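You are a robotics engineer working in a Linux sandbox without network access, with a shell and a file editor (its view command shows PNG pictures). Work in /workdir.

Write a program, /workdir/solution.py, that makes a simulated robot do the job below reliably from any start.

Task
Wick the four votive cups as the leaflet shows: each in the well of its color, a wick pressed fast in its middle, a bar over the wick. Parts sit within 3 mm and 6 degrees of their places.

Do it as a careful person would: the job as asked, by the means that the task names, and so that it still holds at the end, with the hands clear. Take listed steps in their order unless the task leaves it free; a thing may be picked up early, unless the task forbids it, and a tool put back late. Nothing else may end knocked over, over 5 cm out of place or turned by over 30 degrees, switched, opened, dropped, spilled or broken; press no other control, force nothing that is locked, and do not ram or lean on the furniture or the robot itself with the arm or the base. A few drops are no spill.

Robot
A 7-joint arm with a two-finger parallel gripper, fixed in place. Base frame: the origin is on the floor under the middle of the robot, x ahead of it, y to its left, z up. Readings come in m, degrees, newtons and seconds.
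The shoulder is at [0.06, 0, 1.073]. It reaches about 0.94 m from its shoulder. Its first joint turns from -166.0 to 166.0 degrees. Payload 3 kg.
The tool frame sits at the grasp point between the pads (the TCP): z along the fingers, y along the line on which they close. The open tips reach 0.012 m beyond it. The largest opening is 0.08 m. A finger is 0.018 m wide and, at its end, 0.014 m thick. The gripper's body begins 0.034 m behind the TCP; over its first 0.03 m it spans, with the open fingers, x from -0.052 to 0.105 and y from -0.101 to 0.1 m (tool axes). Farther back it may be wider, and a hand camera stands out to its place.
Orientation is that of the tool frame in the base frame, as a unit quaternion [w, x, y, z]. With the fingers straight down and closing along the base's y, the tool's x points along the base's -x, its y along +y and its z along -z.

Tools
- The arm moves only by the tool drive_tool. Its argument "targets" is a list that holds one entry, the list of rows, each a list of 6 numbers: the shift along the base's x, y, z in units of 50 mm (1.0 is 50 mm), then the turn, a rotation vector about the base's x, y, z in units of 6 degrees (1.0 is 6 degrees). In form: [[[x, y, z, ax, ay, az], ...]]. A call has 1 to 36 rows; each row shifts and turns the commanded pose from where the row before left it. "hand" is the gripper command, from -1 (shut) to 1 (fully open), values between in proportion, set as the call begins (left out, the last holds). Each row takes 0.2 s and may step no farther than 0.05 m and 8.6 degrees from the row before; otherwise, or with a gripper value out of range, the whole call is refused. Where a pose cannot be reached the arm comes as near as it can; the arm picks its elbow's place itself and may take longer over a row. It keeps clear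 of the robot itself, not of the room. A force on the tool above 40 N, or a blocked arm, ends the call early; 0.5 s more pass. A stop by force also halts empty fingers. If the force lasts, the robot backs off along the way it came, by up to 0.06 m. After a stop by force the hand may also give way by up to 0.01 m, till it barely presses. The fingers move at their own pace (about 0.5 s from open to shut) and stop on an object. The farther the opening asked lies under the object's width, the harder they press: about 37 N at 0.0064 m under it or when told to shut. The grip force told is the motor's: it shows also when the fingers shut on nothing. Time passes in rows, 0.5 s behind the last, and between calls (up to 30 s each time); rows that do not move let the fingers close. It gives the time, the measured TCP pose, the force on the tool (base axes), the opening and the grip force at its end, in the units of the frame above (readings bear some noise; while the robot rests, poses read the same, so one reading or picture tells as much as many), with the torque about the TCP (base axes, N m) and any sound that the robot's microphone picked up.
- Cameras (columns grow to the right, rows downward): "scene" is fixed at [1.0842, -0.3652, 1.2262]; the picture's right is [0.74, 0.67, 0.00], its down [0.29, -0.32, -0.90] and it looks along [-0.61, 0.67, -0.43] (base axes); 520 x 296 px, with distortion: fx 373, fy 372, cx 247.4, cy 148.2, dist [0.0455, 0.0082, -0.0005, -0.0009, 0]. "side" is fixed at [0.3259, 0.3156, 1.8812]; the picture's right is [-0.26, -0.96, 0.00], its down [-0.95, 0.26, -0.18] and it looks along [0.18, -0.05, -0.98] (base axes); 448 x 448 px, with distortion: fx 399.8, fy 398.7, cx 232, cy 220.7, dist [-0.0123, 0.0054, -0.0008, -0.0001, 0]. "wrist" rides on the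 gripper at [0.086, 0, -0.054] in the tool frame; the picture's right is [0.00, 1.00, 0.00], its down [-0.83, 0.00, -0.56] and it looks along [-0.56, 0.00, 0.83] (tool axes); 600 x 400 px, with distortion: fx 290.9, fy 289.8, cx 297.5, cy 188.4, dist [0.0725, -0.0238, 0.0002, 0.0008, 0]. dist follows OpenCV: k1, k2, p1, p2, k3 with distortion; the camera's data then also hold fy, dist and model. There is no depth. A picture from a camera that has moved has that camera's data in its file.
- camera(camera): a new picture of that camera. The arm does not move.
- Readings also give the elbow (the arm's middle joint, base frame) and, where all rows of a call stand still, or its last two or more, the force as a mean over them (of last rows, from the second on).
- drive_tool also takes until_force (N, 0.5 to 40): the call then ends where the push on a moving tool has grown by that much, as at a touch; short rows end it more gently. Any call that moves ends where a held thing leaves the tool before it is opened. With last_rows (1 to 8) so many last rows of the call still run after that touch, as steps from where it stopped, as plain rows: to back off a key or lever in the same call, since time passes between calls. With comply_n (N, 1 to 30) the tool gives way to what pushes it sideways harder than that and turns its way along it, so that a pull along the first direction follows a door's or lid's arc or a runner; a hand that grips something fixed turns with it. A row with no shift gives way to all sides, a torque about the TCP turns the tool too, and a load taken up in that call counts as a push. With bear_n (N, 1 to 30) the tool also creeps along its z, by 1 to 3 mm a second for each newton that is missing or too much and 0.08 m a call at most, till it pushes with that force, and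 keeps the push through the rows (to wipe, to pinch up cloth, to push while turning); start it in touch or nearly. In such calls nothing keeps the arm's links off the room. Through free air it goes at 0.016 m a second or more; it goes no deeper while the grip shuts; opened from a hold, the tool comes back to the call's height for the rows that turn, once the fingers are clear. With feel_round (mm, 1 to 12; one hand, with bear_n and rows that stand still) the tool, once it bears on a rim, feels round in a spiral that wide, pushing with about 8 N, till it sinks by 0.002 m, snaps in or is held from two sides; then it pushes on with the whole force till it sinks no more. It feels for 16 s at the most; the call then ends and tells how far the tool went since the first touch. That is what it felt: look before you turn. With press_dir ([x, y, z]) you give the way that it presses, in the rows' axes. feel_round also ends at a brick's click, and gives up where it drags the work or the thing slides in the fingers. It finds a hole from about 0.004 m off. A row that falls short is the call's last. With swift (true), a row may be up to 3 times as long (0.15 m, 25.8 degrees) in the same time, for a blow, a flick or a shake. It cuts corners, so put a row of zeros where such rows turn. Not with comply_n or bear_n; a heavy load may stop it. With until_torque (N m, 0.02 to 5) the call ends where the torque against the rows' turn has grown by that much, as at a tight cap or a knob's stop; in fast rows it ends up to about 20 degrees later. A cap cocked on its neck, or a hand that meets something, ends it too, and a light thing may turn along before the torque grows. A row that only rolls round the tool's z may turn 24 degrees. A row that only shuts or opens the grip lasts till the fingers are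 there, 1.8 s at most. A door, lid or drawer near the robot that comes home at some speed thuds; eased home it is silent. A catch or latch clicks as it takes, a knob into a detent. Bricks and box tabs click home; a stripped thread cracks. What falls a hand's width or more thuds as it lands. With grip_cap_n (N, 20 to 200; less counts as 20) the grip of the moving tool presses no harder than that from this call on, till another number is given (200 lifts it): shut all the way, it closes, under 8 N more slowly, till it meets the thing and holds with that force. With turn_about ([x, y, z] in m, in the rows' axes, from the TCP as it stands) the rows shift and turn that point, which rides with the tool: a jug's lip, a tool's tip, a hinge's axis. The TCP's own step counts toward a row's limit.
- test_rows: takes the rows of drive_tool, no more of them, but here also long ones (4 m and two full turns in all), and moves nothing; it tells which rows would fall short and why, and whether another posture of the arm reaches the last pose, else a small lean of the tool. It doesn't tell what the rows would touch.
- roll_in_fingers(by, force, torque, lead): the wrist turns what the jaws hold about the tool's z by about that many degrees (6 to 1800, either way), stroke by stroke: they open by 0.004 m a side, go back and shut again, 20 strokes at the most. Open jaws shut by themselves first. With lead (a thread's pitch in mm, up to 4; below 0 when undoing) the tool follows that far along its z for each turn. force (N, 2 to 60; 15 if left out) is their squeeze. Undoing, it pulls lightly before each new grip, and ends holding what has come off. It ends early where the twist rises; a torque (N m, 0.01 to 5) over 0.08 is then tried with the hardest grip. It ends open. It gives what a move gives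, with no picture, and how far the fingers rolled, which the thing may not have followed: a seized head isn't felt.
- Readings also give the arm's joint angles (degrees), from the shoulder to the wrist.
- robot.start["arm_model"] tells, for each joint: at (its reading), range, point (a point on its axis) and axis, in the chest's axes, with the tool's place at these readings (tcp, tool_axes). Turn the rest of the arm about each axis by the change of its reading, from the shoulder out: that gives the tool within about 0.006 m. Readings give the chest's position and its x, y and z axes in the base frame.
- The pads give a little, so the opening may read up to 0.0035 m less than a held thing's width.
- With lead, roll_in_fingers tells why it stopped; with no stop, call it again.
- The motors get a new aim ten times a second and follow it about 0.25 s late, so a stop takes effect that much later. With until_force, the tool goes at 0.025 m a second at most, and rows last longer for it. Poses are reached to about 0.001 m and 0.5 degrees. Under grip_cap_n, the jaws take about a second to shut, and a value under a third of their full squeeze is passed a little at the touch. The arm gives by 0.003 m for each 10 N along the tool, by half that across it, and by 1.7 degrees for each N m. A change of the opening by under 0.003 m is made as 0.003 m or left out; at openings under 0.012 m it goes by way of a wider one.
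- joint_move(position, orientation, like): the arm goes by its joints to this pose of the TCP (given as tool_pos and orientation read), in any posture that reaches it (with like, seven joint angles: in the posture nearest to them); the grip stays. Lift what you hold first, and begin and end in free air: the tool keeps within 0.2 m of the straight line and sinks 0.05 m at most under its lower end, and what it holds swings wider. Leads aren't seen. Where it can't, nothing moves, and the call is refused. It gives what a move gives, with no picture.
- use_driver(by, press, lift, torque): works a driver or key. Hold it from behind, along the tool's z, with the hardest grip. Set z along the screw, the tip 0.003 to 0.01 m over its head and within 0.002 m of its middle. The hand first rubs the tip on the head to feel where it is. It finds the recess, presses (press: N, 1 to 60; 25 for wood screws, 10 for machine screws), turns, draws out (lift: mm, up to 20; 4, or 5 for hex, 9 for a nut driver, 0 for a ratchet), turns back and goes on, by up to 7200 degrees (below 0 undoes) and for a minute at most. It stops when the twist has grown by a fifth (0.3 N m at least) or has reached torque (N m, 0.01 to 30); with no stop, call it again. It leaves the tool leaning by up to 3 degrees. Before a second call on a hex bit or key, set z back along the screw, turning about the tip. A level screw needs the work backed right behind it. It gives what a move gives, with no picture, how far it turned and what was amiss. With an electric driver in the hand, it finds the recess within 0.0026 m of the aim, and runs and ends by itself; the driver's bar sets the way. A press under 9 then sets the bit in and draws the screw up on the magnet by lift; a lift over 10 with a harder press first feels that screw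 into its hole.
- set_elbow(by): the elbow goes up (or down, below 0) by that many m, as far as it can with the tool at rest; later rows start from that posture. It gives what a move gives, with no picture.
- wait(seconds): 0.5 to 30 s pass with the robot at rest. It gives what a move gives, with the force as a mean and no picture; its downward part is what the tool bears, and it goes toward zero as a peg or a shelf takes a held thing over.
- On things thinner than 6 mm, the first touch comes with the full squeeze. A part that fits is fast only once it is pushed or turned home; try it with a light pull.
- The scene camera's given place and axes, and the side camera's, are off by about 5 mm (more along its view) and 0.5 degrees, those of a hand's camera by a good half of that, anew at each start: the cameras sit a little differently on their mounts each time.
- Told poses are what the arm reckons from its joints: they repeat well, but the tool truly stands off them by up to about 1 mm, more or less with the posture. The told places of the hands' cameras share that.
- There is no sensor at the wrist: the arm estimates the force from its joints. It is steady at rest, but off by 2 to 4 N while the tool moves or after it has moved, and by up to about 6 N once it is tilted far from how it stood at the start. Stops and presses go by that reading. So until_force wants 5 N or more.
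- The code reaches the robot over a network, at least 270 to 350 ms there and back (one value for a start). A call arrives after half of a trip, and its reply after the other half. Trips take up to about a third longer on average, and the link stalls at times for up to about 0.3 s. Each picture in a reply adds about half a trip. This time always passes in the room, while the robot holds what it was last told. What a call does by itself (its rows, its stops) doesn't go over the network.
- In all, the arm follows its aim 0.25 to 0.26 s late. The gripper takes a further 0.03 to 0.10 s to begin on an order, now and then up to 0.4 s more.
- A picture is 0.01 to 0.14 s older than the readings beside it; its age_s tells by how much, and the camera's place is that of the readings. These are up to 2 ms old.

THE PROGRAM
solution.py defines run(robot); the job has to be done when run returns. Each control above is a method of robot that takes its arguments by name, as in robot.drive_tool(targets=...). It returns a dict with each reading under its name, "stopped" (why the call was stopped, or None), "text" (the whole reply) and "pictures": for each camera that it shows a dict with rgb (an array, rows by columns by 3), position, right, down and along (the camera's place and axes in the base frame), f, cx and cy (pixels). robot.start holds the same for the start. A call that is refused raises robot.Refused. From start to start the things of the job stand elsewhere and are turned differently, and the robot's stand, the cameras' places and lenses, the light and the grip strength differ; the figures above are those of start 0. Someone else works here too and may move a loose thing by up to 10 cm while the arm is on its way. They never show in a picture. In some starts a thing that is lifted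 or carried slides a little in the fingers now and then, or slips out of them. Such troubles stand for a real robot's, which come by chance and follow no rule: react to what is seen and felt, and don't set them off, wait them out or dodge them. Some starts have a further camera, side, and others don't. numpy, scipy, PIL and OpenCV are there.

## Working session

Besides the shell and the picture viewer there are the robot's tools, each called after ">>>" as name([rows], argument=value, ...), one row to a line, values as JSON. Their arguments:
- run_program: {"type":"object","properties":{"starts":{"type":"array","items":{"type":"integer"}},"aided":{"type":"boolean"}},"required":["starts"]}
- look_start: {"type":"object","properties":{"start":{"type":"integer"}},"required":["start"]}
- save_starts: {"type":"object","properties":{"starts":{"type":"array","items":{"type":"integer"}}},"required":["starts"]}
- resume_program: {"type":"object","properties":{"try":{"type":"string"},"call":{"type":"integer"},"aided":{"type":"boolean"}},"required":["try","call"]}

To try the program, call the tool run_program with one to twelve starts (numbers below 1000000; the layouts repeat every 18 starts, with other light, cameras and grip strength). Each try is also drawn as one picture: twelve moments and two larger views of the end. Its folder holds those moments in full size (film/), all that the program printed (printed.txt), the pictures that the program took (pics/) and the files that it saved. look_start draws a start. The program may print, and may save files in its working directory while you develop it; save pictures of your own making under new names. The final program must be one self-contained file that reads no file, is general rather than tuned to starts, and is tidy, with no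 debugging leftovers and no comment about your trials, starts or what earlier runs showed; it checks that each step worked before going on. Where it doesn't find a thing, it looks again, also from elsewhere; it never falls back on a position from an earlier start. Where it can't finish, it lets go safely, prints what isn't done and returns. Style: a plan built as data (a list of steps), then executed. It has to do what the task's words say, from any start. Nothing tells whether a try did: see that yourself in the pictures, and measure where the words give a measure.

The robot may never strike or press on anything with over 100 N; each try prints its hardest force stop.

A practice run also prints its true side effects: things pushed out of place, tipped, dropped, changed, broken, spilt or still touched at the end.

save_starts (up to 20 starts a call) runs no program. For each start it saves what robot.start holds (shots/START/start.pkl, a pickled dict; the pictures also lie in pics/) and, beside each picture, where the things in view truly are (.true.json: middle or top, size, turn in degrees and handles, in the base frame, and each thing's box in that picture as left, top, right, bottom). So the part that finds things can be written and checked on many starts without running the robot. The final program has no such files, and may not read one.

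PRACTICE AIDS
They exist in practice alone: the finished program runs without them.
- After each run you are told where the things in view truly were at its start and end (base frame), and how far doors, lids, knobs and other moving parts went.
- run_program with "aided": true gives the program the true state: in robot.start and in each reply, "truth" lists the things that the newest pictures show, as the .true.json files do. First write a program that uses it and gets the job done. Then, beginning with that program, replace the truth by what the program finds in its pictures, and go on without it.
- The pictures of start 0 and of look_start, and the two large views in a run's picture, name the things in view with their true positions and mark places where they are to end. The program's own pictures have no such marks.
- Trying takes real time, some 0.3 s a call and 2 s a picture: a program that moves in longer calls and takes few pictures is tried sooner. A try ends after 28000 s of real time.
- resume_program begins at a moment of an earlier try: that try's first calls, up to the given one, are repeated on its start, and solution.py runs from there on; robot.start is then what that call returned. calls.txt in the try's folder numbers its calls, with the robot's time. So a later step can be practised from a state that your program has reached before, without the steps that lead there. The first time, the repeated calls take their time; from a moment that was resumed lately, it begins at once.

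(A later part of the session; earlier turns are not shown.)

```bash
cd /workdir && sed -n 1,330p src/a_vision.py
```

```text
"""Wick four votive cups: seat each cup in the well of its colour, press a wick fast in it, lay a bar over the wick.

All things are found in the wrist camera's pictures, by matching their outlines. Lengths are in m, angles in degrees.
A pose is [x, y, z, yaw, lean about x, lean about y] of a cup's rim, a wick's foot, a bar's top, the plate's top or the
leaflet's foot. A shape is a pair of arrays: points on an outline and the outline's direction at each of them.
"""
import contextlib
import copy
import functools
import itertools
from dataclasses import dataclass

import cv2
import numpy as np
from scipy.optimize import least_squares
from scipy.spatial import Delaunay
from scipy.spatial.transform import Rotation

# ---------------------------------------------------------------------------------------------------------- dimensions

COLOURS = ("white", "green", "blue", "red")
TABLE = 0.74
PLATE_LENGTH, PLATE_WIDTH, PLATE_TOP = 0.35, 0.11, TABLE + 0.02
SLOTS = (-0.129, -0.043, 0.043, 0.129)
WELL_ASIDE, WELL_RADIUS, WELL_FLOOR = 0.012, 0.0288, PLATE_TOP - 0.008
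LABEL_ASIDE, LABEL_LENGTH, LABEL_WIDTH = -0.0371, 0.0659, 0.0185
CUP_RADIUS, CUP_BORE, CUP_BASE, CUP_HEIGHT, CUP_FLOOR, CUP_FLANK = 0.028, 0.025, 0.026, 0.052, 0.006, 0.0485
WICK_HEIGHT, WICK_WIDTH, TAB_RADIUS = 0.075, 0.0024, 0.01
BAR_LENGTH, BAR_WIDTH, BAR_HEIGHT, BAR_BODY, HOLE_RADIUS = 0.074, 0.016, 0.014, 0.009, 0.002
PLUG_ROOT, PLUG_END, FUNNEL_RADIUS = 0.046, 0.043, 0.005
LEAFLET_WIDTH, LEAFLET_RISE = 0.42, np.array([0, 0.135, 0.265])
SEATED_RIM = WELL_FLOOR + CUP_HEIGHT
ON_TABLE = {"cup": TABLE + CUP_HEIGHT, "wick": TABLE, "bar": TABLE + BAR_HEIGHT}
IN_PLACE = {"cup": SEATED_RIM, "wick": WELL_FLOOR + CUP_FLOOR, "bar": SEATED_RIM + BAR_BODY}
MIDDLE = {"cup": -CUP_HEIGHT / 2, "wick": WICK_HEIGHT / 2, "bar": -BAR_HEIGHT / 2}
RESTING_LEANS = {"cup": (0, 90), "wick": (0, 97), "bar": (0, 90, 180)}
LEANS = {"cup": (0, 20, 35, 50, 70, 90), "wick": (0, 25, 38, 65, 75, 86, 97, 110), "bar": (0, 90, 180)}

SHOULDER = np.array([0.06, 0, 1.073])
CAMERA_PLACE = np.array([0.0862, 0, -0.0536])
CAMERA_AXES = np.array([[0, 1, 0], [-0.827, 0, -0.5622], [-0.5622, 0, 0.827]]).T
UP = np.array([0, 0, 1.0])


# ------------------------------------------------------------------------------------------------------------ geometry

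def unit(angle):
    return np.array([np.cos(np.radians(angle)), np.sin(np.radians(angle)), 0])


def bearing(vector):
    return float(np.degrees(np.arctan2(vector[1], vector[0])))


def apart(a, b):
    """Level distance between two places."""
    return float(np.hypot(a[0] - b[0], a[1] - b[1]))


def level(vector):
    return np.array([vector[0], vector[1], 0])


def wrap(angle, middle=0.0, period=360):
    return middle + (angle - middle + period / 2) % period - period / 2


def turn(vector):
    return Rotation.from_rotvec(vector, degrees=True).as_matrix()


def pose_at(place, z, yaw=0.0):
    return np.array([place[0], place[1], z, yaw, 0, 0])


def axes_of(pose):
    return Rotation.from_euler("ZYX", [pose[3], pose[5], pose[4]], degrees=True).as_matrix()


def carry(points, pose):
    return np.asarray(points) @ axes_of(pose).T + pose[:3]


def grid(xs, ys, zs):
    return np.stack(np.meshgrid(xs, ys, zs), -1).reshape(-1, 3)


def arc(radius, count, centre=(0, 0, 0), middle=0, half=180):
    angles = np.radians(middle + half * ((2 * np.arange(count) + 1) / count - 1))
    cos, sin = np.cos(angles), np.sin(angles)
    return np.stack([radius * np.c_[cos, sin, 0 * cos] + centre, np.c_[-sin, cos, 0 * cos]])


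def line(start, end, count):
    start, span = np.array(start, float), np.subtract(end, start)
    share = (np.arange(count)[:, None] + 0.5) / count
    return np.stack([start + share * span, span / np.linalg.norm(span) + 0 * share])


def join(*shapes):
    return np.concatenate(shapes, 1)


def polygon(corners, step):
    return join(*[line(a, b, round(np.linalg.norm(b - a) / step)) for a, b in zip(corners, np.roll(corners, -1, 0))])


def rectangle(length, width, step, centre=(0, 0, 0)):
    corners = np.array([(-1, -1, 0), (1, -1, 0), (1, 1, 0), (-1, 1, 0)])
    return polygon(corners * [length / 2, width / 2, 0] + centre, step)


def posed(shape, pose):
    return np.stack([carry(shape[0], pose), shape[1] @ axes_of(pose).T])


def shifted(shape, offsets):
    """The shape once for each offset."""
    return np.stack(np.broadcast_arrays(shape[0] + offsets[..., None, :], shape[1]))


PLATE_EDGES = join(rectangle(PLATE_LENGTH, PLATE_WIDTH, 0.005),
                   *[arc(WELL_RADIUS, 48, (u, WELL_ASIDE, 0)) for u in SLOTS],
                   *[rectangle(LABEL_LENGTH, LABEL_WIDTH, 0.004, (u, LABEL_ASIDE, 0)) for u in SLOTS])
RIM_EDGES = join(arc(CUP_RADIUS - 0.00015, 72), arc(CUP_BORE, 72))
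TAB_EDGE = arc(TAB_RADIUS - 0.0002, 32, (0, 0, 0.001))
ROD = line([0, 0, 0.016], [0, 0, WICK_HEIGHT - 0.002], 32)
ROD_END = line([0, 0, WICK_HEIGHT - 0.016], [0, 0, WICK_HEIGHT - 0.002], 12)
BAR_TOP = rectangle(BAR_LENGTH, BAR_WIDTH, 0.002)
BAR_PROFILE = np.array([(BAR_LENGTH / 2, BAR_WIDTH / 2, 0), (BAR_LENGTH / 2, BAR_WIDTH / 2, -BAR_BODY),
                        (PLUG_ROOT / 2, BAR_WIDTH / 2, -BAR_BODY), (PLUG_END / 2, BAR_WIDTH / 2, -BAR_HEIGHT)])
BAR_FACES = [join(BAR_TOP, arc(HOLE_RADIUS, 16)),
             polygon(np.r_[BAR_PROFILE, BAR_PROFILE[::-1] * [-1, 1, 1]], 0.002),
             join(rectangle(PLUG_END, BAR_WIDTH, 0.002, -BAR_HEIGHT * UP), arc(FUNNEL_RADIUS, 32, -BAR_HEIGHT * UP),
                  shifted(BAR_TOP[:, np.abs(BAR_TOP[0, :, 0]) > PLUG_ROOT / 2 + 0.003], -BAR_BODY * UP))]
LEAFLET_EDGES = join(line([-LEAFLET_WIDTH / 2, 0, 0], [LEAFLET_WIDTH / 2, 0, 0], 42),
                     *[line([x, 0, 0], [x, 0, 0] + LEAFLET_RISE / 2, 15) for x in (-LEAFLET_WIDTH / 2, LEAFLET_WIDTH / 2)])

SURFACES = {
    "cup": np.concatenate([arc(CUP_RADIUS, 24, (0, 0, z))[0] for z in np.linspace(-CUP_HEIGHT, 0, 4)]),
    "wick": np.r_[grid(0, 0, np.linspace(0, WICK_HEIGHT, 11)), TAB_EDGE[0, ::4]],
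    "bar": np.r_[grid(np.linspace(-0.5, 0.5, 13) * BAR_LENGTH, [-BAR_WIDTH / 2, BAR_WIDTH / 2], [-BAR_BODY, 0]),
                 grid([-PLUG_END / 2, PLUG_END / 2], [-BAR_WIDTH / 2, BAR_WIDTH / 2], -BAR_HEIGHT)],
    "plate": grid(np.linspace(-0.5, 0.5, 36) * PLATE_LENGTH, np.linspace(-0.5, 0.5, 7) * PLATE_WIDTH, 0),
    "leaflet": np.concatenate([grid(np.linspace(-0.5, 0.5, 29) * LEAFLET_WIDTH, 0, 0) + share * LEAFLET_RISE
                               for share in np.linspace(0, 1, 21)]),
}


def resting(kind, place, floor, yaw, lean, pitch=0.0):
    """The pose of a part that touches a level floor, with its middle over the place."""
    pose = np.array([0, 0, 0, yaw, lean, pitch], float)
    pose[:3] = level(place - carry(MIDDLE[kind] * UP, pose)) + (floor - carry(SURFACES[kind], pose)[:, 2].min()) * UP
    return pose


# ------------------------------------------------------------------------------------------------------------ pictures

def sample(image, pixels, border=cv2.BORDER_REPLICATE):
    """The image's values at an array of pixel places."""
    rows = np.ascontiguousarray(pixels, np.float32).reshape(-1, pixels.shape[-2], 2)
    values = cv2.remap(image, rows, None, cv2.INTER_LINEAR, borderMode=border)
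    return values.reshape(pixels.shape[:-1] + image.shape[2:])


def slopes(image):
    return cv2.Sobel(image, -1, 1, 0, scale=1 / 8), cv2.Sobel(image, -1, 0, 1, scale=1 / 8)


class View:
    """A wrist picture with its camera; mount is the camera's shift and turn from where it is told to sit."""

    def __init__(self, picture, mount, opening):
        left, _, right = np.linalg.svd(np.array([picture[key] for key in ("right", "down", "along")]).T)
        self.told_axes, self.told_place = left @ right, np.array(picture["position"], float)
        self.tool_axes = self.told_axes @ CAMERA_AXES.T
        self.tool = self.told_place - self.tool_axes @ CAMERA_PLACE
        self.focal = np.array([picture["f"], picture["fy"]])
        self.centre = np.array([picture["cx"], picture["cy"]])
        self.lens = np.array(picture["dist"], float)
        self.remount(mount)

        self.tone = cv2.GaussianBlur(np.asarray(picture["rgb"], np.float32) + 20, (0, 0), 0.7)
        self.log = np.log(self.tone)
        self.grain = 2.5 * float(np.sqrt(np.median(np.square(slopes(self.log)).sum((0, 3)))))
        self.wood = np.median(self.log[::4, ::4] - self.log[::4, ::4, 1:2], (0, 1))
        self.clear = np.ones(self.log.shape[:2], np.float32)
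        pad = grid([-0.011, 0.011], [-0.001, 0.016], [-0.008, 0.0115])
        shank = np.r_[grid([-0.011, 0.011], [0.007, 0.016], -0.006), grid([-0.014, 0.016], [0.008, 0.04], -0.05)]
        fingers = [(part + [0, opening / 2, 0]) * [1, side, 1] for part in (pad, shank) for side in (-1, 1)]
        self.clear = self.without(*[self.tool + part @ self.tool_axes.T for part in fingers]).clear

    def remount(self, mount):
        self.place = self.told_place + self.told_axes @ mount[:3]
        self.axes = self.told_axes @ turn(mount[3:])

    def unmasked(self):
        view = copy.copy(self)
        view.clear = np.ones_like(self.clear)
        return view

    def without(self, *bodies):
        """The same view with whatever these convex bodies cover left out."""
        view = copy.copy(self)
        view.clear = self.clear.copy()
        for body in bodies:
            body = body[(body - self.place) @ self.axes[:, 2] > 0.01]
            if len(body) > 2:
                hull = cv2.convexHull(self.project(body).round().astype(np.int32))
                cv2.fillConvexPoly(view.clear, hull, 0)
                cv2.polylines(view.clear, [hull], True, 0, 5)
        return view

    def project(self, points):
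        local = (points - self.place) @ self.axes
        depth = np.maximum(local[..., 2], 1e-3)
        x, y = np.clip(local[..., 0] / depth, -1.5, 1.5), np.clip(local[..., 1] / depth, -1.2, 1.2)
        k1, k2, p1, p2, k3 = self.lens
        r = x * x + y * y
        gain = 1 + r * (k1 + r * (k2 + r * k3))
        bent = [x * gain + 2 * p1 * x * y + p2 * (r + 2 * x * x), y * gain + p1 * (r + 2 * y * y) + 2 * p2 * x * y]
        return np.stack(bent, -1) * self.focal + self.centre

    def pixel(self, points):
        """The size of a pixel at these points."""
        return np.linalg.norm(points - self.place, axis=-1) / self.focal[0]

    def usable(self, pixels):
        return sample(self.clear, pixels, cv2.BORDER_CONSTANT) > 0.99

    def shows(self, points):
        return self.usable(self.project(np.atleast_2d(points)))

    def colours(self, points):
        return sample(self.log, self.project(np.atleast_2d(points)))

    def across(self, shape):
        """The shape's pixels, and the unit steps across it there."""
        pixels = self.project(shape[0])
        ahead = self.project(shape[0] + 1e-4 * shape[1]) - pixels
        return pixels, ahead[..., ::-1] * [1, -1] / (np.linalg.norm(ahead, axis=-1, keepdims=True) + 1e-12)

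    def edge_score(self, shape):
        """How much of the shape lies along edges of the picture, up to 1."""
        pixels, normal = self.across(shape)
        over, along = (np.square(sample(self.log, pixels + step) - sample(self.log, pixels - step)).sum(-1) / 2
                       for step in (0.7 * normal, 0.7 * normal[..., ::-1] * [1, -1]))
        return np.mean((over - along) / (over + along + self.grain ** 2) * self.usable(pixels), -1)

    def rod_score(self, shape):
        """How much of the shape lies along a thin stripe, up to 1."""
        pixels, normal = self.across(shape)
        step = (WICK_WIDTH / 2 / self.pixel(shape[0]) + 1.5)[..., None] * normal
        middle, left, right = (sample(self.log, pixels + side * step) for side in (0, -1, 1))
        power = np.maximum((left - middle) * (right - middle), 0).sum(-1)
        return np.mean(power / (power + self.grain ** 2) * self.usable(pixels), -1)

    def seek(self, shape, reach, width):
        """For each point the step across the shape to the nearest clear edge (or stripe that wide), and its weight."""
        pixels, normal = self.across(shape)
        steps = np.arange(-reach - 0.5, reach + 0.6, 0.5)
        ways = pixels[:, None] + steps[:, None] * normal[:, None]

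        def contrast(aside):
            near, far = (sample(self.tone, ways + ((aside + more) * normal)[:, None]) for more in (-0.6, 0.6))
            return np.linalg.norm(far - near, axis=-1)

        half = np.maximum(width / 2 / self.pixel(shape[0]), 0.9)[:, None]
        strength = np.sqrt(contrast(half) * contrast(-half)) if width else contrast(0)
        peak = (strength[:, 1:-1] >= strength[:, :-2]) & (strength[:, 1:-1] >= strength[:, 2:])
        best = np.argmax(peak * strength[:, 1:-1] * np.exp(-(steps[1:-1] / reach) ** 2), 1)
        each = np.arange(len(best))
        before, top, after = (strength[each, best + i] for i in range(3))
        found, usable = peak[each, best], self.usable(pixels)
        shift = steps[best + 1] + found * 0.25 * (before - after) / np.minimum(before - 2 * top + after, -1e-9)
        noise = 0.7 * self.grain * sample(self.tone, pixels).mean(-1)
        return pixels, normal, shift, found * usable * top ** 2 / (top ** 2 + noise ** 2), usable


class Overhead:
    """A view redrawn as from straight above, true to scale for things at the height z."""

    def __init__(self, view, z):
        height = view.place[2] - z
        self.pitch = height / view.focal[0]
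        spread = np.array(view.clear.shape[::-1]) / 2 / view.focal
        rays = grid([-spread[0], 0, spread[0]], [-spread[1], 0, spread[1]], 1) @ view.axes.T
        corners = view.place + height * np.clip(rays / np.maximum(-rays[:, 2:], 0.1), -1.5, 1.5)
        self.origin = np.array([*corners.min(0)[:2], z])
        xs, ys = (np.arange(self.origin[i], corners[:, i].max(), self.pitch) for i in (0, 1))
        pixels = view.project(np.stack(np.broadcast_arrays(xs, ys[:, None], z), -1))
        self.log, self.clear, self.grain = sample(view.log, pixels), view.usable(pixels), view.grain

    def place(self, column, row):
        return self.origin + self.pitch * np.array([column, row, 0])

    def index(self, place):
        return tuple(np.round((place - self.origin)[1::-1] / self.pitch).astype(int))

    def blur(self, image, size):
        return cv2.GaussianBlur(image, (0, 0), size / self.pitch)

    def match(self, shape):
        """The edge score of a level shape, for every place."""
        gx, gy = slopes(self.log)
        weight = self.clear / ((gx * gx + gy * gy).sum(-1) + self.grain ** 2)
        columns, rows = np.round(shape[0, :, :2] / self.pitch).astype(int).T
        half = max(np.abs(columns).max(), np.abs(rows).max())
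        double = 2 * np.arctan2(shape[1, :, 0], -shape[1, :, 1])
        score = 0
        for field, part in ((gx * gx - gy * gy, np.cos(double)), (2 * gx * gy, np.sin(double))):
            kernel = np.zeros((2 * half + 1, 2 * half + 1), np.float32)
            np.add.at(kernel, (rows + half, columns + half), part / len(part))
            score = score + cv2.filter2D(field.sum(-1) * weight, -1, kernel, borderType=cv2.BORDER_CONSTANT)
        return score

    def strips(self, tint, length, width):
        """For every place, how clearly a strip of this size outdoes both its sides in the tint, and its yaw."""
        image = self.blur(self.log @ np.float32(tint), max(width / 8, 0.3 * self.pitch))
        pixels = np.stack(np.meshgrid(*map(np.arange, image.shape[::-1])), -1)
        half, yaws, scores = int(length / 2 / self.pitch), np.arange(0, 180, 6), []
        for yaw in yaws:
            aside = (0.8 * width / self.pitch + 1) * unit(yaw + 90)[:2]
            rise = image - np.maximum(sample(image, pixels + aside), sample(image, pixels - aside))
            columns, rows = np.round(np.outer(unit(yaw)[:2], np.arange(-half, half + 1))).astype(int) + half
            kernel = np.zeros((2 * half + 1, 2 * half + 1), np.float32)
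            np.add.at(kernel, (rows, columns), 1 / len(rows))
            scores.append(cv2.filter2D(rise / (np.abs(rise) + 0.1) * self.clear, -1, kernel))
        return np.max(scores, 0), yaws[np.argmax(scores, 0)]
```

```bash
cd /workdir && sed -n 330,628p src/a_vision.py
```

```text
    def peaks(self, score, least, spacing, most):
        size = 2 * int(spacing / self.pitch) + 1
        tops = (score >= cv2.dilate(score, np.ones((size, size), np.uint8))) & (score > least) & self.clear
        found = sorted(zip(*np.nonzero(tops)), key=lambda at: -score[at])[:most]
        return [(self.place(column, row), float(score[row, column])) for row, column in found]


CLOSE_REACHES = (3, 2, 1.5, 1.5, 1.5)


def fit(model, guess, spread, reaches=CLOSE_REACHES):
    """Pull a model onto the pictures' edges; model(values) lists (view, shape, stripe width or 0).

    spread tells how far each value is likely to be off. Gives the values and the share of the outline that fits.
    """
    spread, change = np.array(spread, float), np.zeros(len(guess))
    identity = np.eye(len(guess))
    for reach in reaches:
        found = [view.seek(shape, reach, width) for view, shape, width in model(guess + change * spread)]
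        pixels, normal, shift, weight, usable = (np.concatenate(parts) for parts in zip(*found))
        rates = np.zeros((len(pixels), len(guess)))
        for i in np.nonzero(spread)[0]:
            moved = [view.project(shape[0]) for view, shape, _ in model(guess + (change + identity[i] / 1e3) * spread)]
            rates[:, i] = ((np.concatenate(moved) - pixels) * normal).sum(-1) * 1e3
        step = np.zeros(len(guess))
        for _ in range(6):
            trust = weight / (1 + ((shift - rates @ step) / (0.3 * reach)) ** 2) ** 2
            step = np.linalg.solve(rates.T @ (rates * trust[:, None]) + identity, rates.T @ (trust * shift) - change)
        change += step
    fitting = np.sum(weight * (np.abs(shift - rates @ step) < 0.8))
    return guess + change * spread, float(fitting / max(usable.sum(), 0.3 * len(usable)))


# ------------------------------------------------------------------------------------------------------ finding things

@dataclass(eq=False)
class Part:
    kind: str
    pose: np.ndarray
    score: float = 1.0
    colour: str = None
    seen_from: float = np.inf
    misses: int = 0
    doubtful: bool = False

    def surface(self):
        return carry(SURFACES[self.kind], self.pose)

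    @property
    def middle(self):
        return carry(MIDDLE.get(self.kind, 0) * UP, self.pose)

    @property
    def floor(self):
        return float(self.surface()[:, 2].min())

    @property
    def lean(self):
        return min(LEANS[self.kind], key=lambda lean: abs(lean - self.pose[4]))

    @property
    def pitched(self):
        return self.kind == "bar" and abs(self.pose[5]) > 7

    @property
    def standing(self):
        return not self.lean and not self.pitched and self.floor < TABLE + 0.005


def colour_name(log):
    red, green, blue = log
    if red - green > 0.45 and green - blue < 0.45:
        return "red"
    if green - red > 0.05 and green - blue > 0.2:
        return "green"
    if blue - red > 0.12:
        return "blue"
    if abs(red - green) < 0.25 and green - blue < 0.38:
        return "white"
    return None


def find_cups(view):
    overhead = Overhead(view, ON_TABLE["cup"])
    found = overhead.peaks(overhead.match(join(arc(CUP_RADIUS, 150), arc(CUP_BORE - 0.0003, 150))), 0.72, 0.02, 12)
    cups = [Part("cup", pose_at(place, place[2]), score,
                 colour_name(np.median(view.colours(arc(CUP_BORE - 0.003, 40, place)[0]), 0))) for place, score in found]
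    return [cup for cup in cups if cup.colour]


def find_wicks(view):
    """Wicks show as grey discs on the yellower wood, each with a rod rising from its middle."""
    overhead = Overhead(view, TABLE + 0.001)
    blueness = overhead.log[..., 2] - overhead.log[..., 0]
    nudges = 0.8 * overhead.pitch * grid(range(-2, 3), range(-2, 3), 0)
    wicks = []
    for place, _ in overhead.peaks(overhead.blur(blueness, 0.005) - overhead.blur(blueness, 0.014), 0.015, 0.012, 120):
        inner, outer = (view.colours(arc(radius, 24, place)[0]) for radius in (0.006, 0.015))
        steps = (inner - outer) @ [-1, 0, 1]
        step = np.median(steps)
        tab, ground = (np.median(ring - ring[:, 1:2], 0) for ring in (inner, outer))
        glare = np.median(outer[:, 1]) > np.log(255)
        on_wood = step > 0.09 and np.abs(ground - view.wood).max() < 0.12
        if not (glare or on_wood) or step > 0.4 or np.abs(tab - [0.04, 0, -0.06]).max() > 0.12:
            continue
        spots = level(place) + TABLE * UP + nudges
        disc, rod = view.edge_score(shifted(TAB_EDGE, spots)), view.rod_score(shifted(ROD, spots))
        best = np.argmax(disc + rod)
        even = np.mean(np.abs(steps - step) < 0.35 * step)
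        score = max(0.4 * disc[best] + 0.4 * even + 0.2 * rod[best], glare * (0.4 * disc[best] + 0.6 * rod[best]))
        if score > 0.6:
            wicks.append(Part("wick", pose_at(spots[best], TABLE), float(score)))
    return wicks


def find_bars(view):
    """Bars show as oblongs round a dark dot."""
    overhead = Overhead(view, ON_TABLE["bar"])
    red = overhead.log[..., 0]
    dots = (overhead.blur(red, 0.004) - overhead.blur(red, 0.001)) * (overhead.blur(red - overhead.log[..., 2], 0.005) > 0.08)
    yaws = np.arange(0, 180, 2.0)
    outlines = np.stack([posed(BAR_TOP[:, ::2], pose_at([0, 0], 0, yaw)) for yaw in yaws], 1)
    bars = []
    for place, _ in overhead.peaks(dots, 0.04, 0.006, 400):
        if np.percentile(view.colours(arc(0.0055, 12, place)[0])[:, 0], 20) - view.colours(place)[0, 0] > 0.06:
            scores = view.edge_score(shifted(outlines, place))
            if scores.max() > 0.68:
                bars.append(Part("bar", pose_at(place, place[2], yaws[scores.argmax()]), float(scores.max())))
    return bars


def find_plate(view):
    """The plate's likeliest pose, from pairs of coloured labels, and its score."""
    overhead = Overhead(view, PLATE_TOP)
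    red, green, blue = np.moveaxis(overhead.log, -1, 0)
    labels = []
    for vivid in (red - green > 0.35, np.minimum(green - red, green - blue) > 0.02, blue - red > 0.03):
        mask = cv2.morphologyEx((vivid & overhead.clear).astype(np.uint8), cv2.MORPH_CLOSE, np.ones((5, 5), np.uint8))
        for outline in cv2.findContours(mask, cv2.RETR_EXTERNAL, cv2.CHAIN_APPROX_SIMPLE)[0]:
            middle, size, _ = cv2.minAreaRect(outline)
            if np.all(np.abs(np.sort(size) * overhead.pitch - [LABEL_WIDTH, LABEL_LENGTH]) < [0.008, 0.012]):
                labels.append(overhead.place(*middle))
    poses = []
    for first in labels:
        for second in labels:
            gaps, yaw = apart(first, second) / (SLOTS[1] - SLOTS[0]), bearing(second - first)
            if round(gaps) in (1, 2, 3) and abs(gaps - round(gaps)) < 0.08:
                poses += [pose_at(first - u * unit(yaw) - LABEL_ASIDE * unit(yaw + 90), PLATE_TOP, yaw)
                          for u in SLOTS[:-round(gaps)]]
    scored = [(pose, float(view.edge_score(posed(PLATE_EDGES, pose)))) for pose in poses]
    return max(scored, key=lambda found: found[1], default=(None, 0.0))


def read_labels(views, plate):
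    """Which colour belongs to which slot of the plate."""
    slots = {}
    for u in SLOTS:
        patch = carry(grid(u + np.linspace(-0.03, 0.03, 21), LABEL_ASIDE + np.array([-0.007, 0.007]), 0), plate)
        names = [colour_name(np.median(view.colours(patch), 0)) for view in views if view.shows(patch).all()]
        slots[max(COLOURS, key=lambda name: names.count(name) * (1 if name == "white" else 3))] = u
    return slots


def find_leaflet(views, plate):
    """The leaflet's pose, from the long line behind the plate where the wood gives way to paper, and its score."""
    along, back = np.arange(-0.55, 0.55, 0.01), np.arange(0.04, 0.5, 0.004)
    blueness = [view.log[..., 2] - view.log[..., 0] for view in views]
    best = (None, 0.0)
    for yaw in bearing(plate - np.r_[SHOULDER, 0, 0, 0]) - 90 + np.arange(-45, 46, 1.5):
        behind = unit(yaw + 90)
        points = level(plate) + TABLE * UP + along[:, None] * unit(yaw) + back[:, None, None] * behind
        paler = seen = 0
        for view, blue in zip(views, blueness):
            near, far = view.project(points - 0.006 * behind), view.project(points + 0.006 * behind)
            usable = view.usable(near) & view.usable(far)
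            paler = paler + usable * np.clip((sample(blue, far) - sample(blue, near)) / 0.08, -1, 1)
            seen = seen + usable
        local = np.abs((points - plate[:3]) @ axes_of(plate))
        off_plate = (local[..., 0] > PLATE_LENGTH / 2 + 0.015) | (local[..., 1] > PLATE_WIDTH / 2 + 0.015)
        scores = (off_plate * paler / np.maximum(seen, 1)).astype(np.float32)
        scores = cv2.GaussianBlur(cv2.blur(scores, (41, 1), borderType=cv2.BORDER_CONSTANT), (3, 3), 0)
        if scores.max() > best[1]:
            best = pose_at(points.reshape(-1, 3)[scores.argmax()], TABLE, yaw), float(scores.max())
    return best


# ---------------------------------------------------------------------------------------------------- measuring things

def outline(kind, view, pose):
    """What a thing at this pose shows to the view, as terms for fit."""
    if kind == "wick":
        return [(view, posed(TAB_EDGE, pose), 0), (view, posed(ROD, pose), WICK_WIDTH)]
    if kind == "bar":
        return [(view, posed(BAR_FACES[round(pose[4] / 90)], pose), 0)]
    if kind in ("rim", "plate"):
        return [(view, posed(RIM_EDGES if kind == "rim" else PLATE_EDGES, pose), 0)]
    eye = (view.place - pose[:3]) @ axes_of(pose)
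    front, half = bearing(eye), np.degrees(np.arccos(min(CUP_RADIUS / np.hypot(eye[0], eye[1]), 0.99)))
    foot = arc(CUP_RADIUS, 32, -CUP_FLANK * UP, front, 0.8 * half)
    if kind == "held cup":
        sides = [arc(CUP_RADIUS - 0.0003, 12, middle=front + side * 82, half=22) for side in (-1, 1)]
        return [(view.unmasked(), posed(join(foot, arc(CUP_BORE, 48, middle=front, half=105), *sides), pose), 0)]
    flanks = [CUP_RADIUS * unit(front + side * half) for side in (-1, 1)]
    if pose[4] < 45:
        return [(view, posed(join(foot, RIM_EDGES, *[line(x - 0.046 * UP, x - 0.012 * UP, 12) for x in flanks]), pose), 0)]
    base = -CUP_HEIGHT * UP
    near_end = RIM_EDGES[:, ::3] if eye[2] > MIDDLE["cup"] else arc(CUP_BASE, 48, base)
    return [(view, posed(join(near_end, arc(CUP_RADIUS, 24, middle=front, half=half), arc(CUP_BASE, 24, base, front, half),
                              *[line(x - 0.046 * UP, x, 24) for x in flanks]), pose), 0)]


def measure(kind, views, guesses, spread, search=(0.004, 0.004, 0), reaches=CLOSE_REACHES):
    """A thing's exact pose near one of the guesses, and how well it fits; search spans the tool's level x, y and up."""
    def model(pose):
        return [term for view in views for term in outline(kind, view, pose)]

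    views, found = np.atleast_1d(views), []
    heading = bearing(views[0].tool_axes[:, 1]) - 90
    for guess in np.atleast_2d(guesses):
        step = 1.5 * views[0].pixel(guess[:3])
        offsets = grid(*[step * np.arange(-(span // step), span // step + 1) for span in search]) @ turn([0, 0, heading]).T
        scores = -np.linalg.norm(offsets, axis=1) * 5
        for view, shape, width in model(guess):
            scores += (view.rod_score if width else view.edge_score)(shifted(shape[:, ::2], offsets))
        found.append((scores.max(), guess + np.r_[offsets[scores.argmax()], 0, 0, 0]))
    likeliest = sorted(found, key=lambda pair: -pair[0])[:3]
    return max((fit(model, guess, spread, reaches) for _, guess in likeliest), key=lambda pair: pair[1])


def calibrate(views, plate):
    """The camera's mount and the plate's pose that make all views of the plate agree, and how well they do."""
    def model(values):
        for view in views:
            view.remount(values[:6])
        return [(view, posed(PLATE_EDGES, values[6:]), 0) for view in views]

    def misses(change):
        pixels = [view.project(shape[0]) for view, shape, _ in model(guess + change * spread)]
        return np.r_[np.concatenate([(now - mark)[view.usable(mark)][::8].ravel()
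                                     for view, now, mark in zip(views, pixels, marks)]), change]

    guess = np.r_[np.zeros(6), plate]
    spread = np.array([0.004] * 3 + [0.4] * 3 + [0.005, 0.005, 0, 1, 0, 0])
    alone = [measure("plate", view, plate, [0.005, 0.005, 0.005, 1, 0.5, 0.5], (0.022, 0.022, 0), (6, 4, 3, 2, 2))[0]
             for view, _, _ in model(guess)]
    marks = [view.project(carry(PLATE_EDGES[0], pose)) for view, pose in zip(views, alone)]
    rough = guess + least_squares(misses, np.zeros(12), loss="cauchy").x * spread
    values, quality = fit(model, rough, spread, (4, 3, 2, 1.5, 1.5, 1.5))
    return values[:6], values[6:], quality


def has_risen(rim, before, after):
    """Whether the cup with this rim is higher in the later view, by what its pixels match best."""
    radii = np.linspace(CUP_BORE - 0.001, CUP_RADIUS + 0.001, 6)
    points = np.concatenate([arc(radius, 90, rim[:3])[0] for radius in radii])
    points = points[before.shows(points) & after.shows(points)]
    shifts = grid(*[np.linspace(-0.002, 0.002, 9)] * 2, np.linspace(-0.001, 0.005, 13))
    misfit = np.abs(after.colours(points + shifts[:, None]) - before.colours(points)).mean((1, 2))
    return bool(misfit[shifts[:, 2] < 0.0007].min() > 1.15 * misfit[shifts[:, 2] > 0.0013].min())


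# ----------------------------------------------------------------------------------------------- things that have fallen

STRIPS = {"cup": (0.045, 2 * CUP_RADIUS), "wick": (WICK_HEIGHT - 0.005, WICK_WIDTH), "bar": (BAR_LENGTH, BAR_HEIGHT)}
STRIP_TWISTS = {"cup": range(0, 360, 15), "wick": (-2, 2, 178, 182), "bar": (-2, 2, 178, 182)}
TINTS = {"wick": (0, 0, 1), "bar": (2, 0, -1), "white": (-1, 0, 1.3), "green": (-1, 1, 0), "blue": (-1, 0, 1),
         "red": (1, -1, 0)}
FALLEN = [0.003, 0.003, 0.0005, 4, 0.3, 0]


def find_strips(view, kind, colour):
    """Where such parts may be lying, any way up: they show as strips of their own tint."""
    overhead = Overhead(view, TABLE + {"cup": CUP_RADIUS, "wick": 0.005, "bar": 0.012}[kind])
    scores, yaws = overhead.strips(TINTS[colour or kind], *STRIPS[kind])
    parts = []
    for place, clearness in overhead.peaks(scores, 0.25, 0.02, 20):
        shade = np.median(view.colours(arc(STRIPS[kind][1] / 4, 24, place)[0]), 0)
        if colour_name(shade) in ([colour] if colour else ["white", None]):
            yaw = yaws[overhead.index(place)] + 90 * (kind == "wick")
            parts.append(Part(kind, resting(kind, place, TABLE, yaw, RESTING_LEANS[kind][1]), clearness, colour))
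    return parts


def recognise(kind, views, sightings, floors):
    """How a part rests near one of these sightings, flat on one of the floors or propped up, and how well that fits."""
    pitches, found = (0, -17, 17) if kind == "bar" else (0,), []
    for lean in LEANS[kind]:
        twists = STRIP_TWISTS[kind] if lean or kind == "bar" else (0,)
        guesses = [resting(kind, seen.middle, floor, seen.pose[3] + twist, lean, pitch)
                   for seen, floor, twist, pitch in itertools.product(sightings, floors, twists, pitches)]
        pose, quality = measure(kind, views, guesses, [0.003, 0.003, 0.005, 4, 4, 5 * (kind == "bar")], (0.009, 0.009, 0))
        found.append(Part(kind, pose, quality + (0.12 if lean == 180 else 0)))  # an underside has faint edges
    best = max(found, key=lambda part: part.score)
    for lean, floor in itertools.product(RESTING_LEANS[kind], floors):
        flat = resting(kind, best.middle, floor, best.pose[3], lean)
        if np.abs(carry(SURFACES[kind], flat) - best.surface()).max() < 0.004:
            return measure(kind, views, flat, FALLEN if lean else np.multiply(FALLEN, [1, 1, 1, 1, 0, 0]))[0], best.score
    return best.pose, best.score
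```

```bash
cd /workdir; cat dev/exp10.py; cat dev/judge.py; cat src/z_debug.py; cat dev/build.sh
```

```text
# ---- bench: ways of pressing, judged by tipping
def _tn(name,p):
    ts=sorted((t for t in _S['truth'] if name in t['name']),key=lambda t:apart(t['centre'],p)); return ts[0] if ts else None
Z3=np.zeros(3)
def setup(robot,c='green'):
    j=Job(robot); a=j.arm; j.survey()
    for _ in range(3):
        try: j.seat_cup(c); break
        except Setback as e: print(e); j.break_off()
    j.fetch('wick'); j.hover(c,0.89)
    wick=j.line_up(lambda view,wick:j.measure_rim(c,view)[:3]-wick[:3],0.0012)
    a.shift((IN_PLACE['wick']+0.016-wick[2])*UP,0.01); a.ease(-0.013*UP); j.let_go(c)
    return j,a,level(j.well(c))
def tipping(j,a,c,w,tilt=46):
    a.drive([(w+0.83*UP-a.place,Z3)],rest=2,opening=0.072); a.shift(w+0.802*UP-a.place,0.01); a.grip(0)
    s0=a.stance; s1=raised(s0,0.90); az=azimuth(s0); s2=stance_at(around(0.55,az,0.95),s0[3],-tilt if abs(wrap(s0[3]-az))<100 else tilt)
    way=sweep(s0,raised(s0,0.82),0.006)+sweep(raised(s0,0.82),s1,0.03)+sweep(s1,s2); a.follow(way); j.look()
    cu=_tn(c,a.place); wk=_tn('wick',a.place); ok=abs(cu['tilt']-wk['tilt'])<4
    if a.opening<0.04: raise Setback('lost')
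    a.follow(sweep(s2,s1)+sweep(s1,raised(s0,0.818),0.02)); a.shift(level(s0[:3]-a.place)); a.ease((s0[2]-0.001-a.place[2])*UP)
    if a.place[2]>s0[2]+0.003: a.feel_in(10,4)
    a.grip(0.066); a.shift(w+0.825*UP-a.place,0.01); 
    return ok,cu['tilt'],wk['tilt']
def rearm(j,a,w):
    a.grip(0.02); a.shift(w+0.825*UP-a.place,0.01); a.grip(0)
    if a.opening<0.0012: raise Setback('no wick')
    a.drive([(np.array(x),Z3) for x in([0.003,0,0],[-0.006,0,0],[0.003,0,0],UP*0.01,UP*0.012)]); a.shift(w+0.828*UP-a.place,0.005); a.grip(0.016)
def top(j,a,w):
    side=0.007*unit(a.stance[3]+90)
    a.shift(w+0.853*UP-a.place,0.01); a.drive([(side,Z3)],rest=3,opening=0); a.shift(w+side+0.8475*UP-a.place,0.002,rest=2); f0=a.reading['force'][2]; F=[]
    for _ in range(14):
        a.shift(-0.0005*UP,0.0003,rest=2); F.append(round(a.reading['force'][2]-f0,1))
        if F[-1]>2.0: break
    a.shift(0.008*UP,0.004); a.grip(0.016); return F
UPPER=line([0,0,0.045],[0,0,0.072],20)
def rod_y(j,a,w):
    v=j.look(); y=v.tool_axes[:,1]; p0=w+0.758*UP
    s,q=fit(lambda s:[(v,posed(UPPER,np.r_[p0+s[0]*y,0,0,0]),WICK_WIDTH)],np.zeros(1),[0.003],(8,6,4,2,1.5))
    return float((p0+s[0]*y+0.066*UP-v.tool)@y),q
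def trial(j,a,c,w,m):
    if m[0]=='R':
        F=top(j,a,w); a.shift(w+0.003*unit(a.stance[3]+90)+0.835*UP-a.place,0.006); a.grip(0); a.grip(0.016); F2=top(j,a,w) if m[1] else []
        return [F[-1],F2[-1:]],*tipping(j,a,c,w)
    F=top(j,a,w); a.shift(w+m[2]*UP-a.place,0.006); Y=[]
    for _ in range(5):
        y,q=rod_y(j,a,w); Y.append(round(y*1000,2))
        if abs(y-m[1])<0.0002: break
        a.shift((y-m[1])*level(a.axes[:,1]))
    f0=np.array(a.reading['force']); a.drive([],rest=7 if m[3]<100 else 3,opening=0,grip_cap_n=m[3]); f1=np.array(a.reading['force']); st=a.reading['stopped']
    a.shift(0.0035*UP); yh,_=rod_y(j,a,w); cu=_tn(c,w); ok=cu['foot_top_z'][0]>0.7528
    a.drive([],rest=3,opening=0.016,grip_cap_n=200)
    return [Y[-1],F,Y,round(yh*1000,2),np.round(f1-f0,1).tolist(),bool(st)],ok
MODES=[('G',0,0.828,200),('G',0,0.828,20),('G',0,0.840,20),('G',0.0008,0.828,20),('R',1),('G',0,0.840,200)]
def _run(robot):
    j,a,w=setup(robot); out=open('trials.txt','w')
    for i in range(19):
        m=MODES[i%len(MODES)] if i<18 else ('R',0); rearm(j,a,w); out.write(_json.dumps([m,trial(j,a,'green',w,m)],default=lambda x:bool(x))+'\n'); out.flush()
def run(robot):
    R=_R(robot)
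    try: _run(R)
    except Exception: _log(_tb.format_exc()); _print(_tb.format_exc()[-100:])
    _json.dump(np.array(_A).tolist(),open('aim.json','w'))


# ---- after the job: log the true end state, then tip every cup to see whether its wick is fast
def _tn(name,p):
    ts=sorted((t for t in _S['truth'] if name in t['name']),key=lambda t:apart(t['centre'],p)); return ts[0] if ts else None
_pp=Job.press_and_pull
def _pp2(self,c,tip,force):
    n=len(_L); r=_pp(self,c,tip,force); z=[next((t['foot_top_z'][0] for t in l['truth'] if c in t['name']),None) for l in _L[n:]]
    _log('PULL',c,'bar' in self.placed[c],force,r,z); return r
Job.press_and_pull=_pp2
def tip(j,a,c):
    j.hover(c,0.885); w=level(j.well(c)); wk=_tn('wick',w); b=_tn('bar',w); cu=_tn('cup',w); end=[cu['name'],cu['centre'],cu['tilt'],wk['centre'],wk['tilt'],b['centre'],b['tilt']]
    a.shift(w+0.85*UP-a.place,0.02,opening=0.072); a.shift(w+0.805*UP-a.place,0.01); a.grip(0); a.shift(0.02*UP,0.005); a.rise(0.95); j.placed[c].clear()
    az=azimuth(j.plate.pose)-75; s=stance_at(around(0.45,az,1.05),az+90); a.follow(j.route(s)+sweep(s,stance_at(s,az+90,-108))); j.look()
    cu=_tn(c,a.place); wk=_tn('wick',a.place); held=a.opening>0.04
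    ok=bool(cu and wk and abs(cu['tilt']-wk['tilt'])<2 and abs(np.linalg.norm(np.subtract(cu['centre'],wk['centre']))-0.0175)<0.002)
    r=[c,ok,held,cu and [cu['tilt'],cu['centre']],wk and [wk['tilt'],wk['centre']],end]; a.follow(sweep(a.stance,s),0.08); return r
_J=[]; _ji=Job.__init__
def _init(self,r): _ji(self,r); _J.append(self)
Job.__init__=_init
_job=_run
def _run(robot):
    _job(robot); j=_J[0]; out=open('trials.txt','w'); _log('JOB END')
    for c in COLOURS:
        if len(j.placed[c])==3:
            try: out.write(_json.dumps(tip(j,j.arm,c))+'\n'); out.flush()
            except Setback as e: print('judge',e); j.break_off()


# ---- dev logging
import functools as _ft, json as _json, time as _time, traceback as _tb
np.set_printoptions(precision=4,suppress=True,linewidth=200)
_f=open('out.txt','w'); _S={'t':0,'n':0,'truth':None,'d':0}; _L=[]; _A=[]
def _log(*a): _f.write('%6.1f #%d '%(_S['t'],_S['n'])+'  '*_S['d']+' '.join(map(str,a))+'\n'); _f.flush()
_print=print
def print(*a): _log('PRINT',*a); _print(*a)
def _s(x):
    if isinstance(x,Part): return f'<{x.kind} {x.colour or ""} {np.round(x.pose[:4],4)} l{x.pose[4]:.0f} p{x.pose[5]:.0f} s{x.score:.2f} m{x.misses}{"?"*x.doubtful}>'
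    if isinstance(x,Grip): return f'<g {x.turned}{x.skew:+} t{x.tilt}{x.tipping:+} h{x.hold} w{x.width}>'
    if isinstance(x,np.ndarray): return str(np.round(x,4)) if x.size<10 else 'arr'
    if isinstance(x,(tuple,list)): return '('+','.join(map(_s,x))+')' if len(x)<8 else 'list'
    if isinstance(x,(float,np.floating)): return '%.4f'%x
    return str(x) if isinstance(x,(str,int,bool,np.bool_,type(None))) else ''
def _wrap(cls,name,enter=False):
    f=getattr(cls,name)
    @_ft.wraps(f)
    def g(self,*a,**k):
        if enter: _log('>',name,*map(_s,a))
        _S['d']+=enter
        try: r=f(self,*a,**k)
        finally: _S['d']-=enter
        if not enter or r is not None: _log('<' if enter else '=',name,*(() if enter else map(_s,a)),'->',_s(r))
        return r
    setattr(cls,name,g)
for _n in('survey','seat_cup','fix_wick','lay_bar','search','find_plate_again','set_down','approach','check_seat','press_and_pull','line_up','wick_offset'): _wrap(Job,_n,True)
for _n in('pick_up','free_spot'): _wrap(Job,_n)
_wrap(Arm,'regroup'); _wrap(Arm,'feel_in')
for _st in PLAN: _st.action=getattr(Job,_st.action.__name__)
def _near(kind,p):
    ts=[t for t in _S['truth'] or [] if kind.split()[-1].replace('rim','cup') in t['name']]
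    if not ts: return ''
    t=min(ts,key=lambda t:apart(t['centre'],p)); z=t['foot_top_z'][kind!='wick']
    return 'err %s tilt %s'%(np.round((p[:3]-[*t['centre'][:2],z])*1000,1),t['tilt'])
_measure=measure
def measure(kind,view,guess,spread,*a):
    p,q=_measure(kind,view,guess,spread,*a); guess=np.atleast_2d(guess)[0]; view=np.atleast_1d(view)[0]
    if not _S.get('quiet'): _log('m',kind,'q%.2f'%q,'d',np.round((p-guess)*[1e3,1e3,1e3,1,1,1],1),'tool',np.round((p[:3]-view.tool)@view.tool_axes*1000,1) if apart(p,view.tool)<0.05 else '',_near(kind,p))
    return p,q
_cal=calibrate
def calibrate(v,p):
    r=_cal(v,p); _log('calibrate',len(v),_s(r)); _json.dump(r[0].tolist(),open('mount.json','w')); return r
_ts=Job.take_stock
def _take(self,view):
    b=set(map(id,self.loose)); old=list(self.loose); _ts(self,view)
    new=[p for p in self.loose if id(p) not in b]; gone=[p for p in old if p not in self.loose]
    if new or gone: _log('stock +',*map(_s,new),'-',*map(_s,gone))
Job.take_stock=_take
_ex=Job.examine; _rec=recognise
def recognise(kind,views,*a):
    _S['quiet']=1; t=_time.process_time(); p,q=_rec(kind,views,*a); _S['quiet']=0; m=Part(kind,p).middle
    ts=[t for t in _S['truth'] or [] if kind in t['name']]; tr=min(ts,key=lambda t:apart(t['centre'],m)) if ts else None
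    _log('recognise',_s(Part(kind,p,q)),'mid',_s(m),'truth',tr and (tr['centre'],tr['tilt']),'cpu %.1f'%(_time.process_time()-t)); return p,q
def _examine(self,part):
    _log('examine',_s(part)); _ex(self,part)
Job.examine=_examine
class _Late(BaseException): pass
_CAP=[1700]
class _R:
    def __init__(s,r): s.r=r; s.start=r.start; s.Refused=r.Refused; s.last=r.start
    def __getattr__(s,n):
        def f(**k):
            if _S['t']>_CAP[0]: raise _Late()
            l=getattr(s.r,n)(**k); _S['n']+=1; _S['t']=l.get('time_s',_S['t'])
            if 'truth' in l and n=='camera': _S['truth']=l['truth']
            if n=='camera': _L.append(dict(tag='x',n=_S['n'],truth=l.get('truth'),**{q:s.last[q] for q in('time_s','tool_pos','orientation','opening','joint angles')})); _json.dump(_L,open('log.json','w'))
            elif 'tool_pos' in l: s.last=l
            if n=='drive_tool':
                _S['aim']=_S.get('aim',np.array(s.start['tool_pos']))+0.05*np.sum(k['targets'][0],0)[:3]; e=np.array(l['tool_pos'])-_S['aim']
                _A.append([_S['n'],*np.round(e*1000,1),*np.round(50*np.sum(k['targets'][0],0)[:3],1),len(k['targets'][0]),int(bool(l['stopped']) or 'short' in l['text']),l['force'][2]])
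            if l.get('stopped') or n=='joint_move' or 'short' in l.get('text',''): _S['aim']=np.array(l['tool_pos'])
            odd=[x for x in l.get('text','').split('\n') if any(w in x for w in('heard','short','left','leav'))]
            if l.get('stopped') or odd: _log('STOP',l.get('stopped'),odd,l.get('tool_pos'),l.get('force'),l.get('opening'),l.get('joint angles'))
            return l
        return f
_run=run
def run(robot):
    try: _run(_R(robot))
    except _Late: print('TIME CAP')
    except Exception: _log(_tb.format_exc()); _print(_tb.format_exc()[-600:])
    _log('end'); _json.dump(np.array(_A).tolist(),open('aim.json','w'))
#!/bin/sh
cd /workdir; cat src/a_vision.py src/b_job.py > sol.py
if [ "$1" = final ]; then cp sol.py solution.py; else cat sol.py src/z_debug.py $2 > solution.py; fi
python3 -c "import ast;ast.parse(open('/workdir/solution.py').read())"
```

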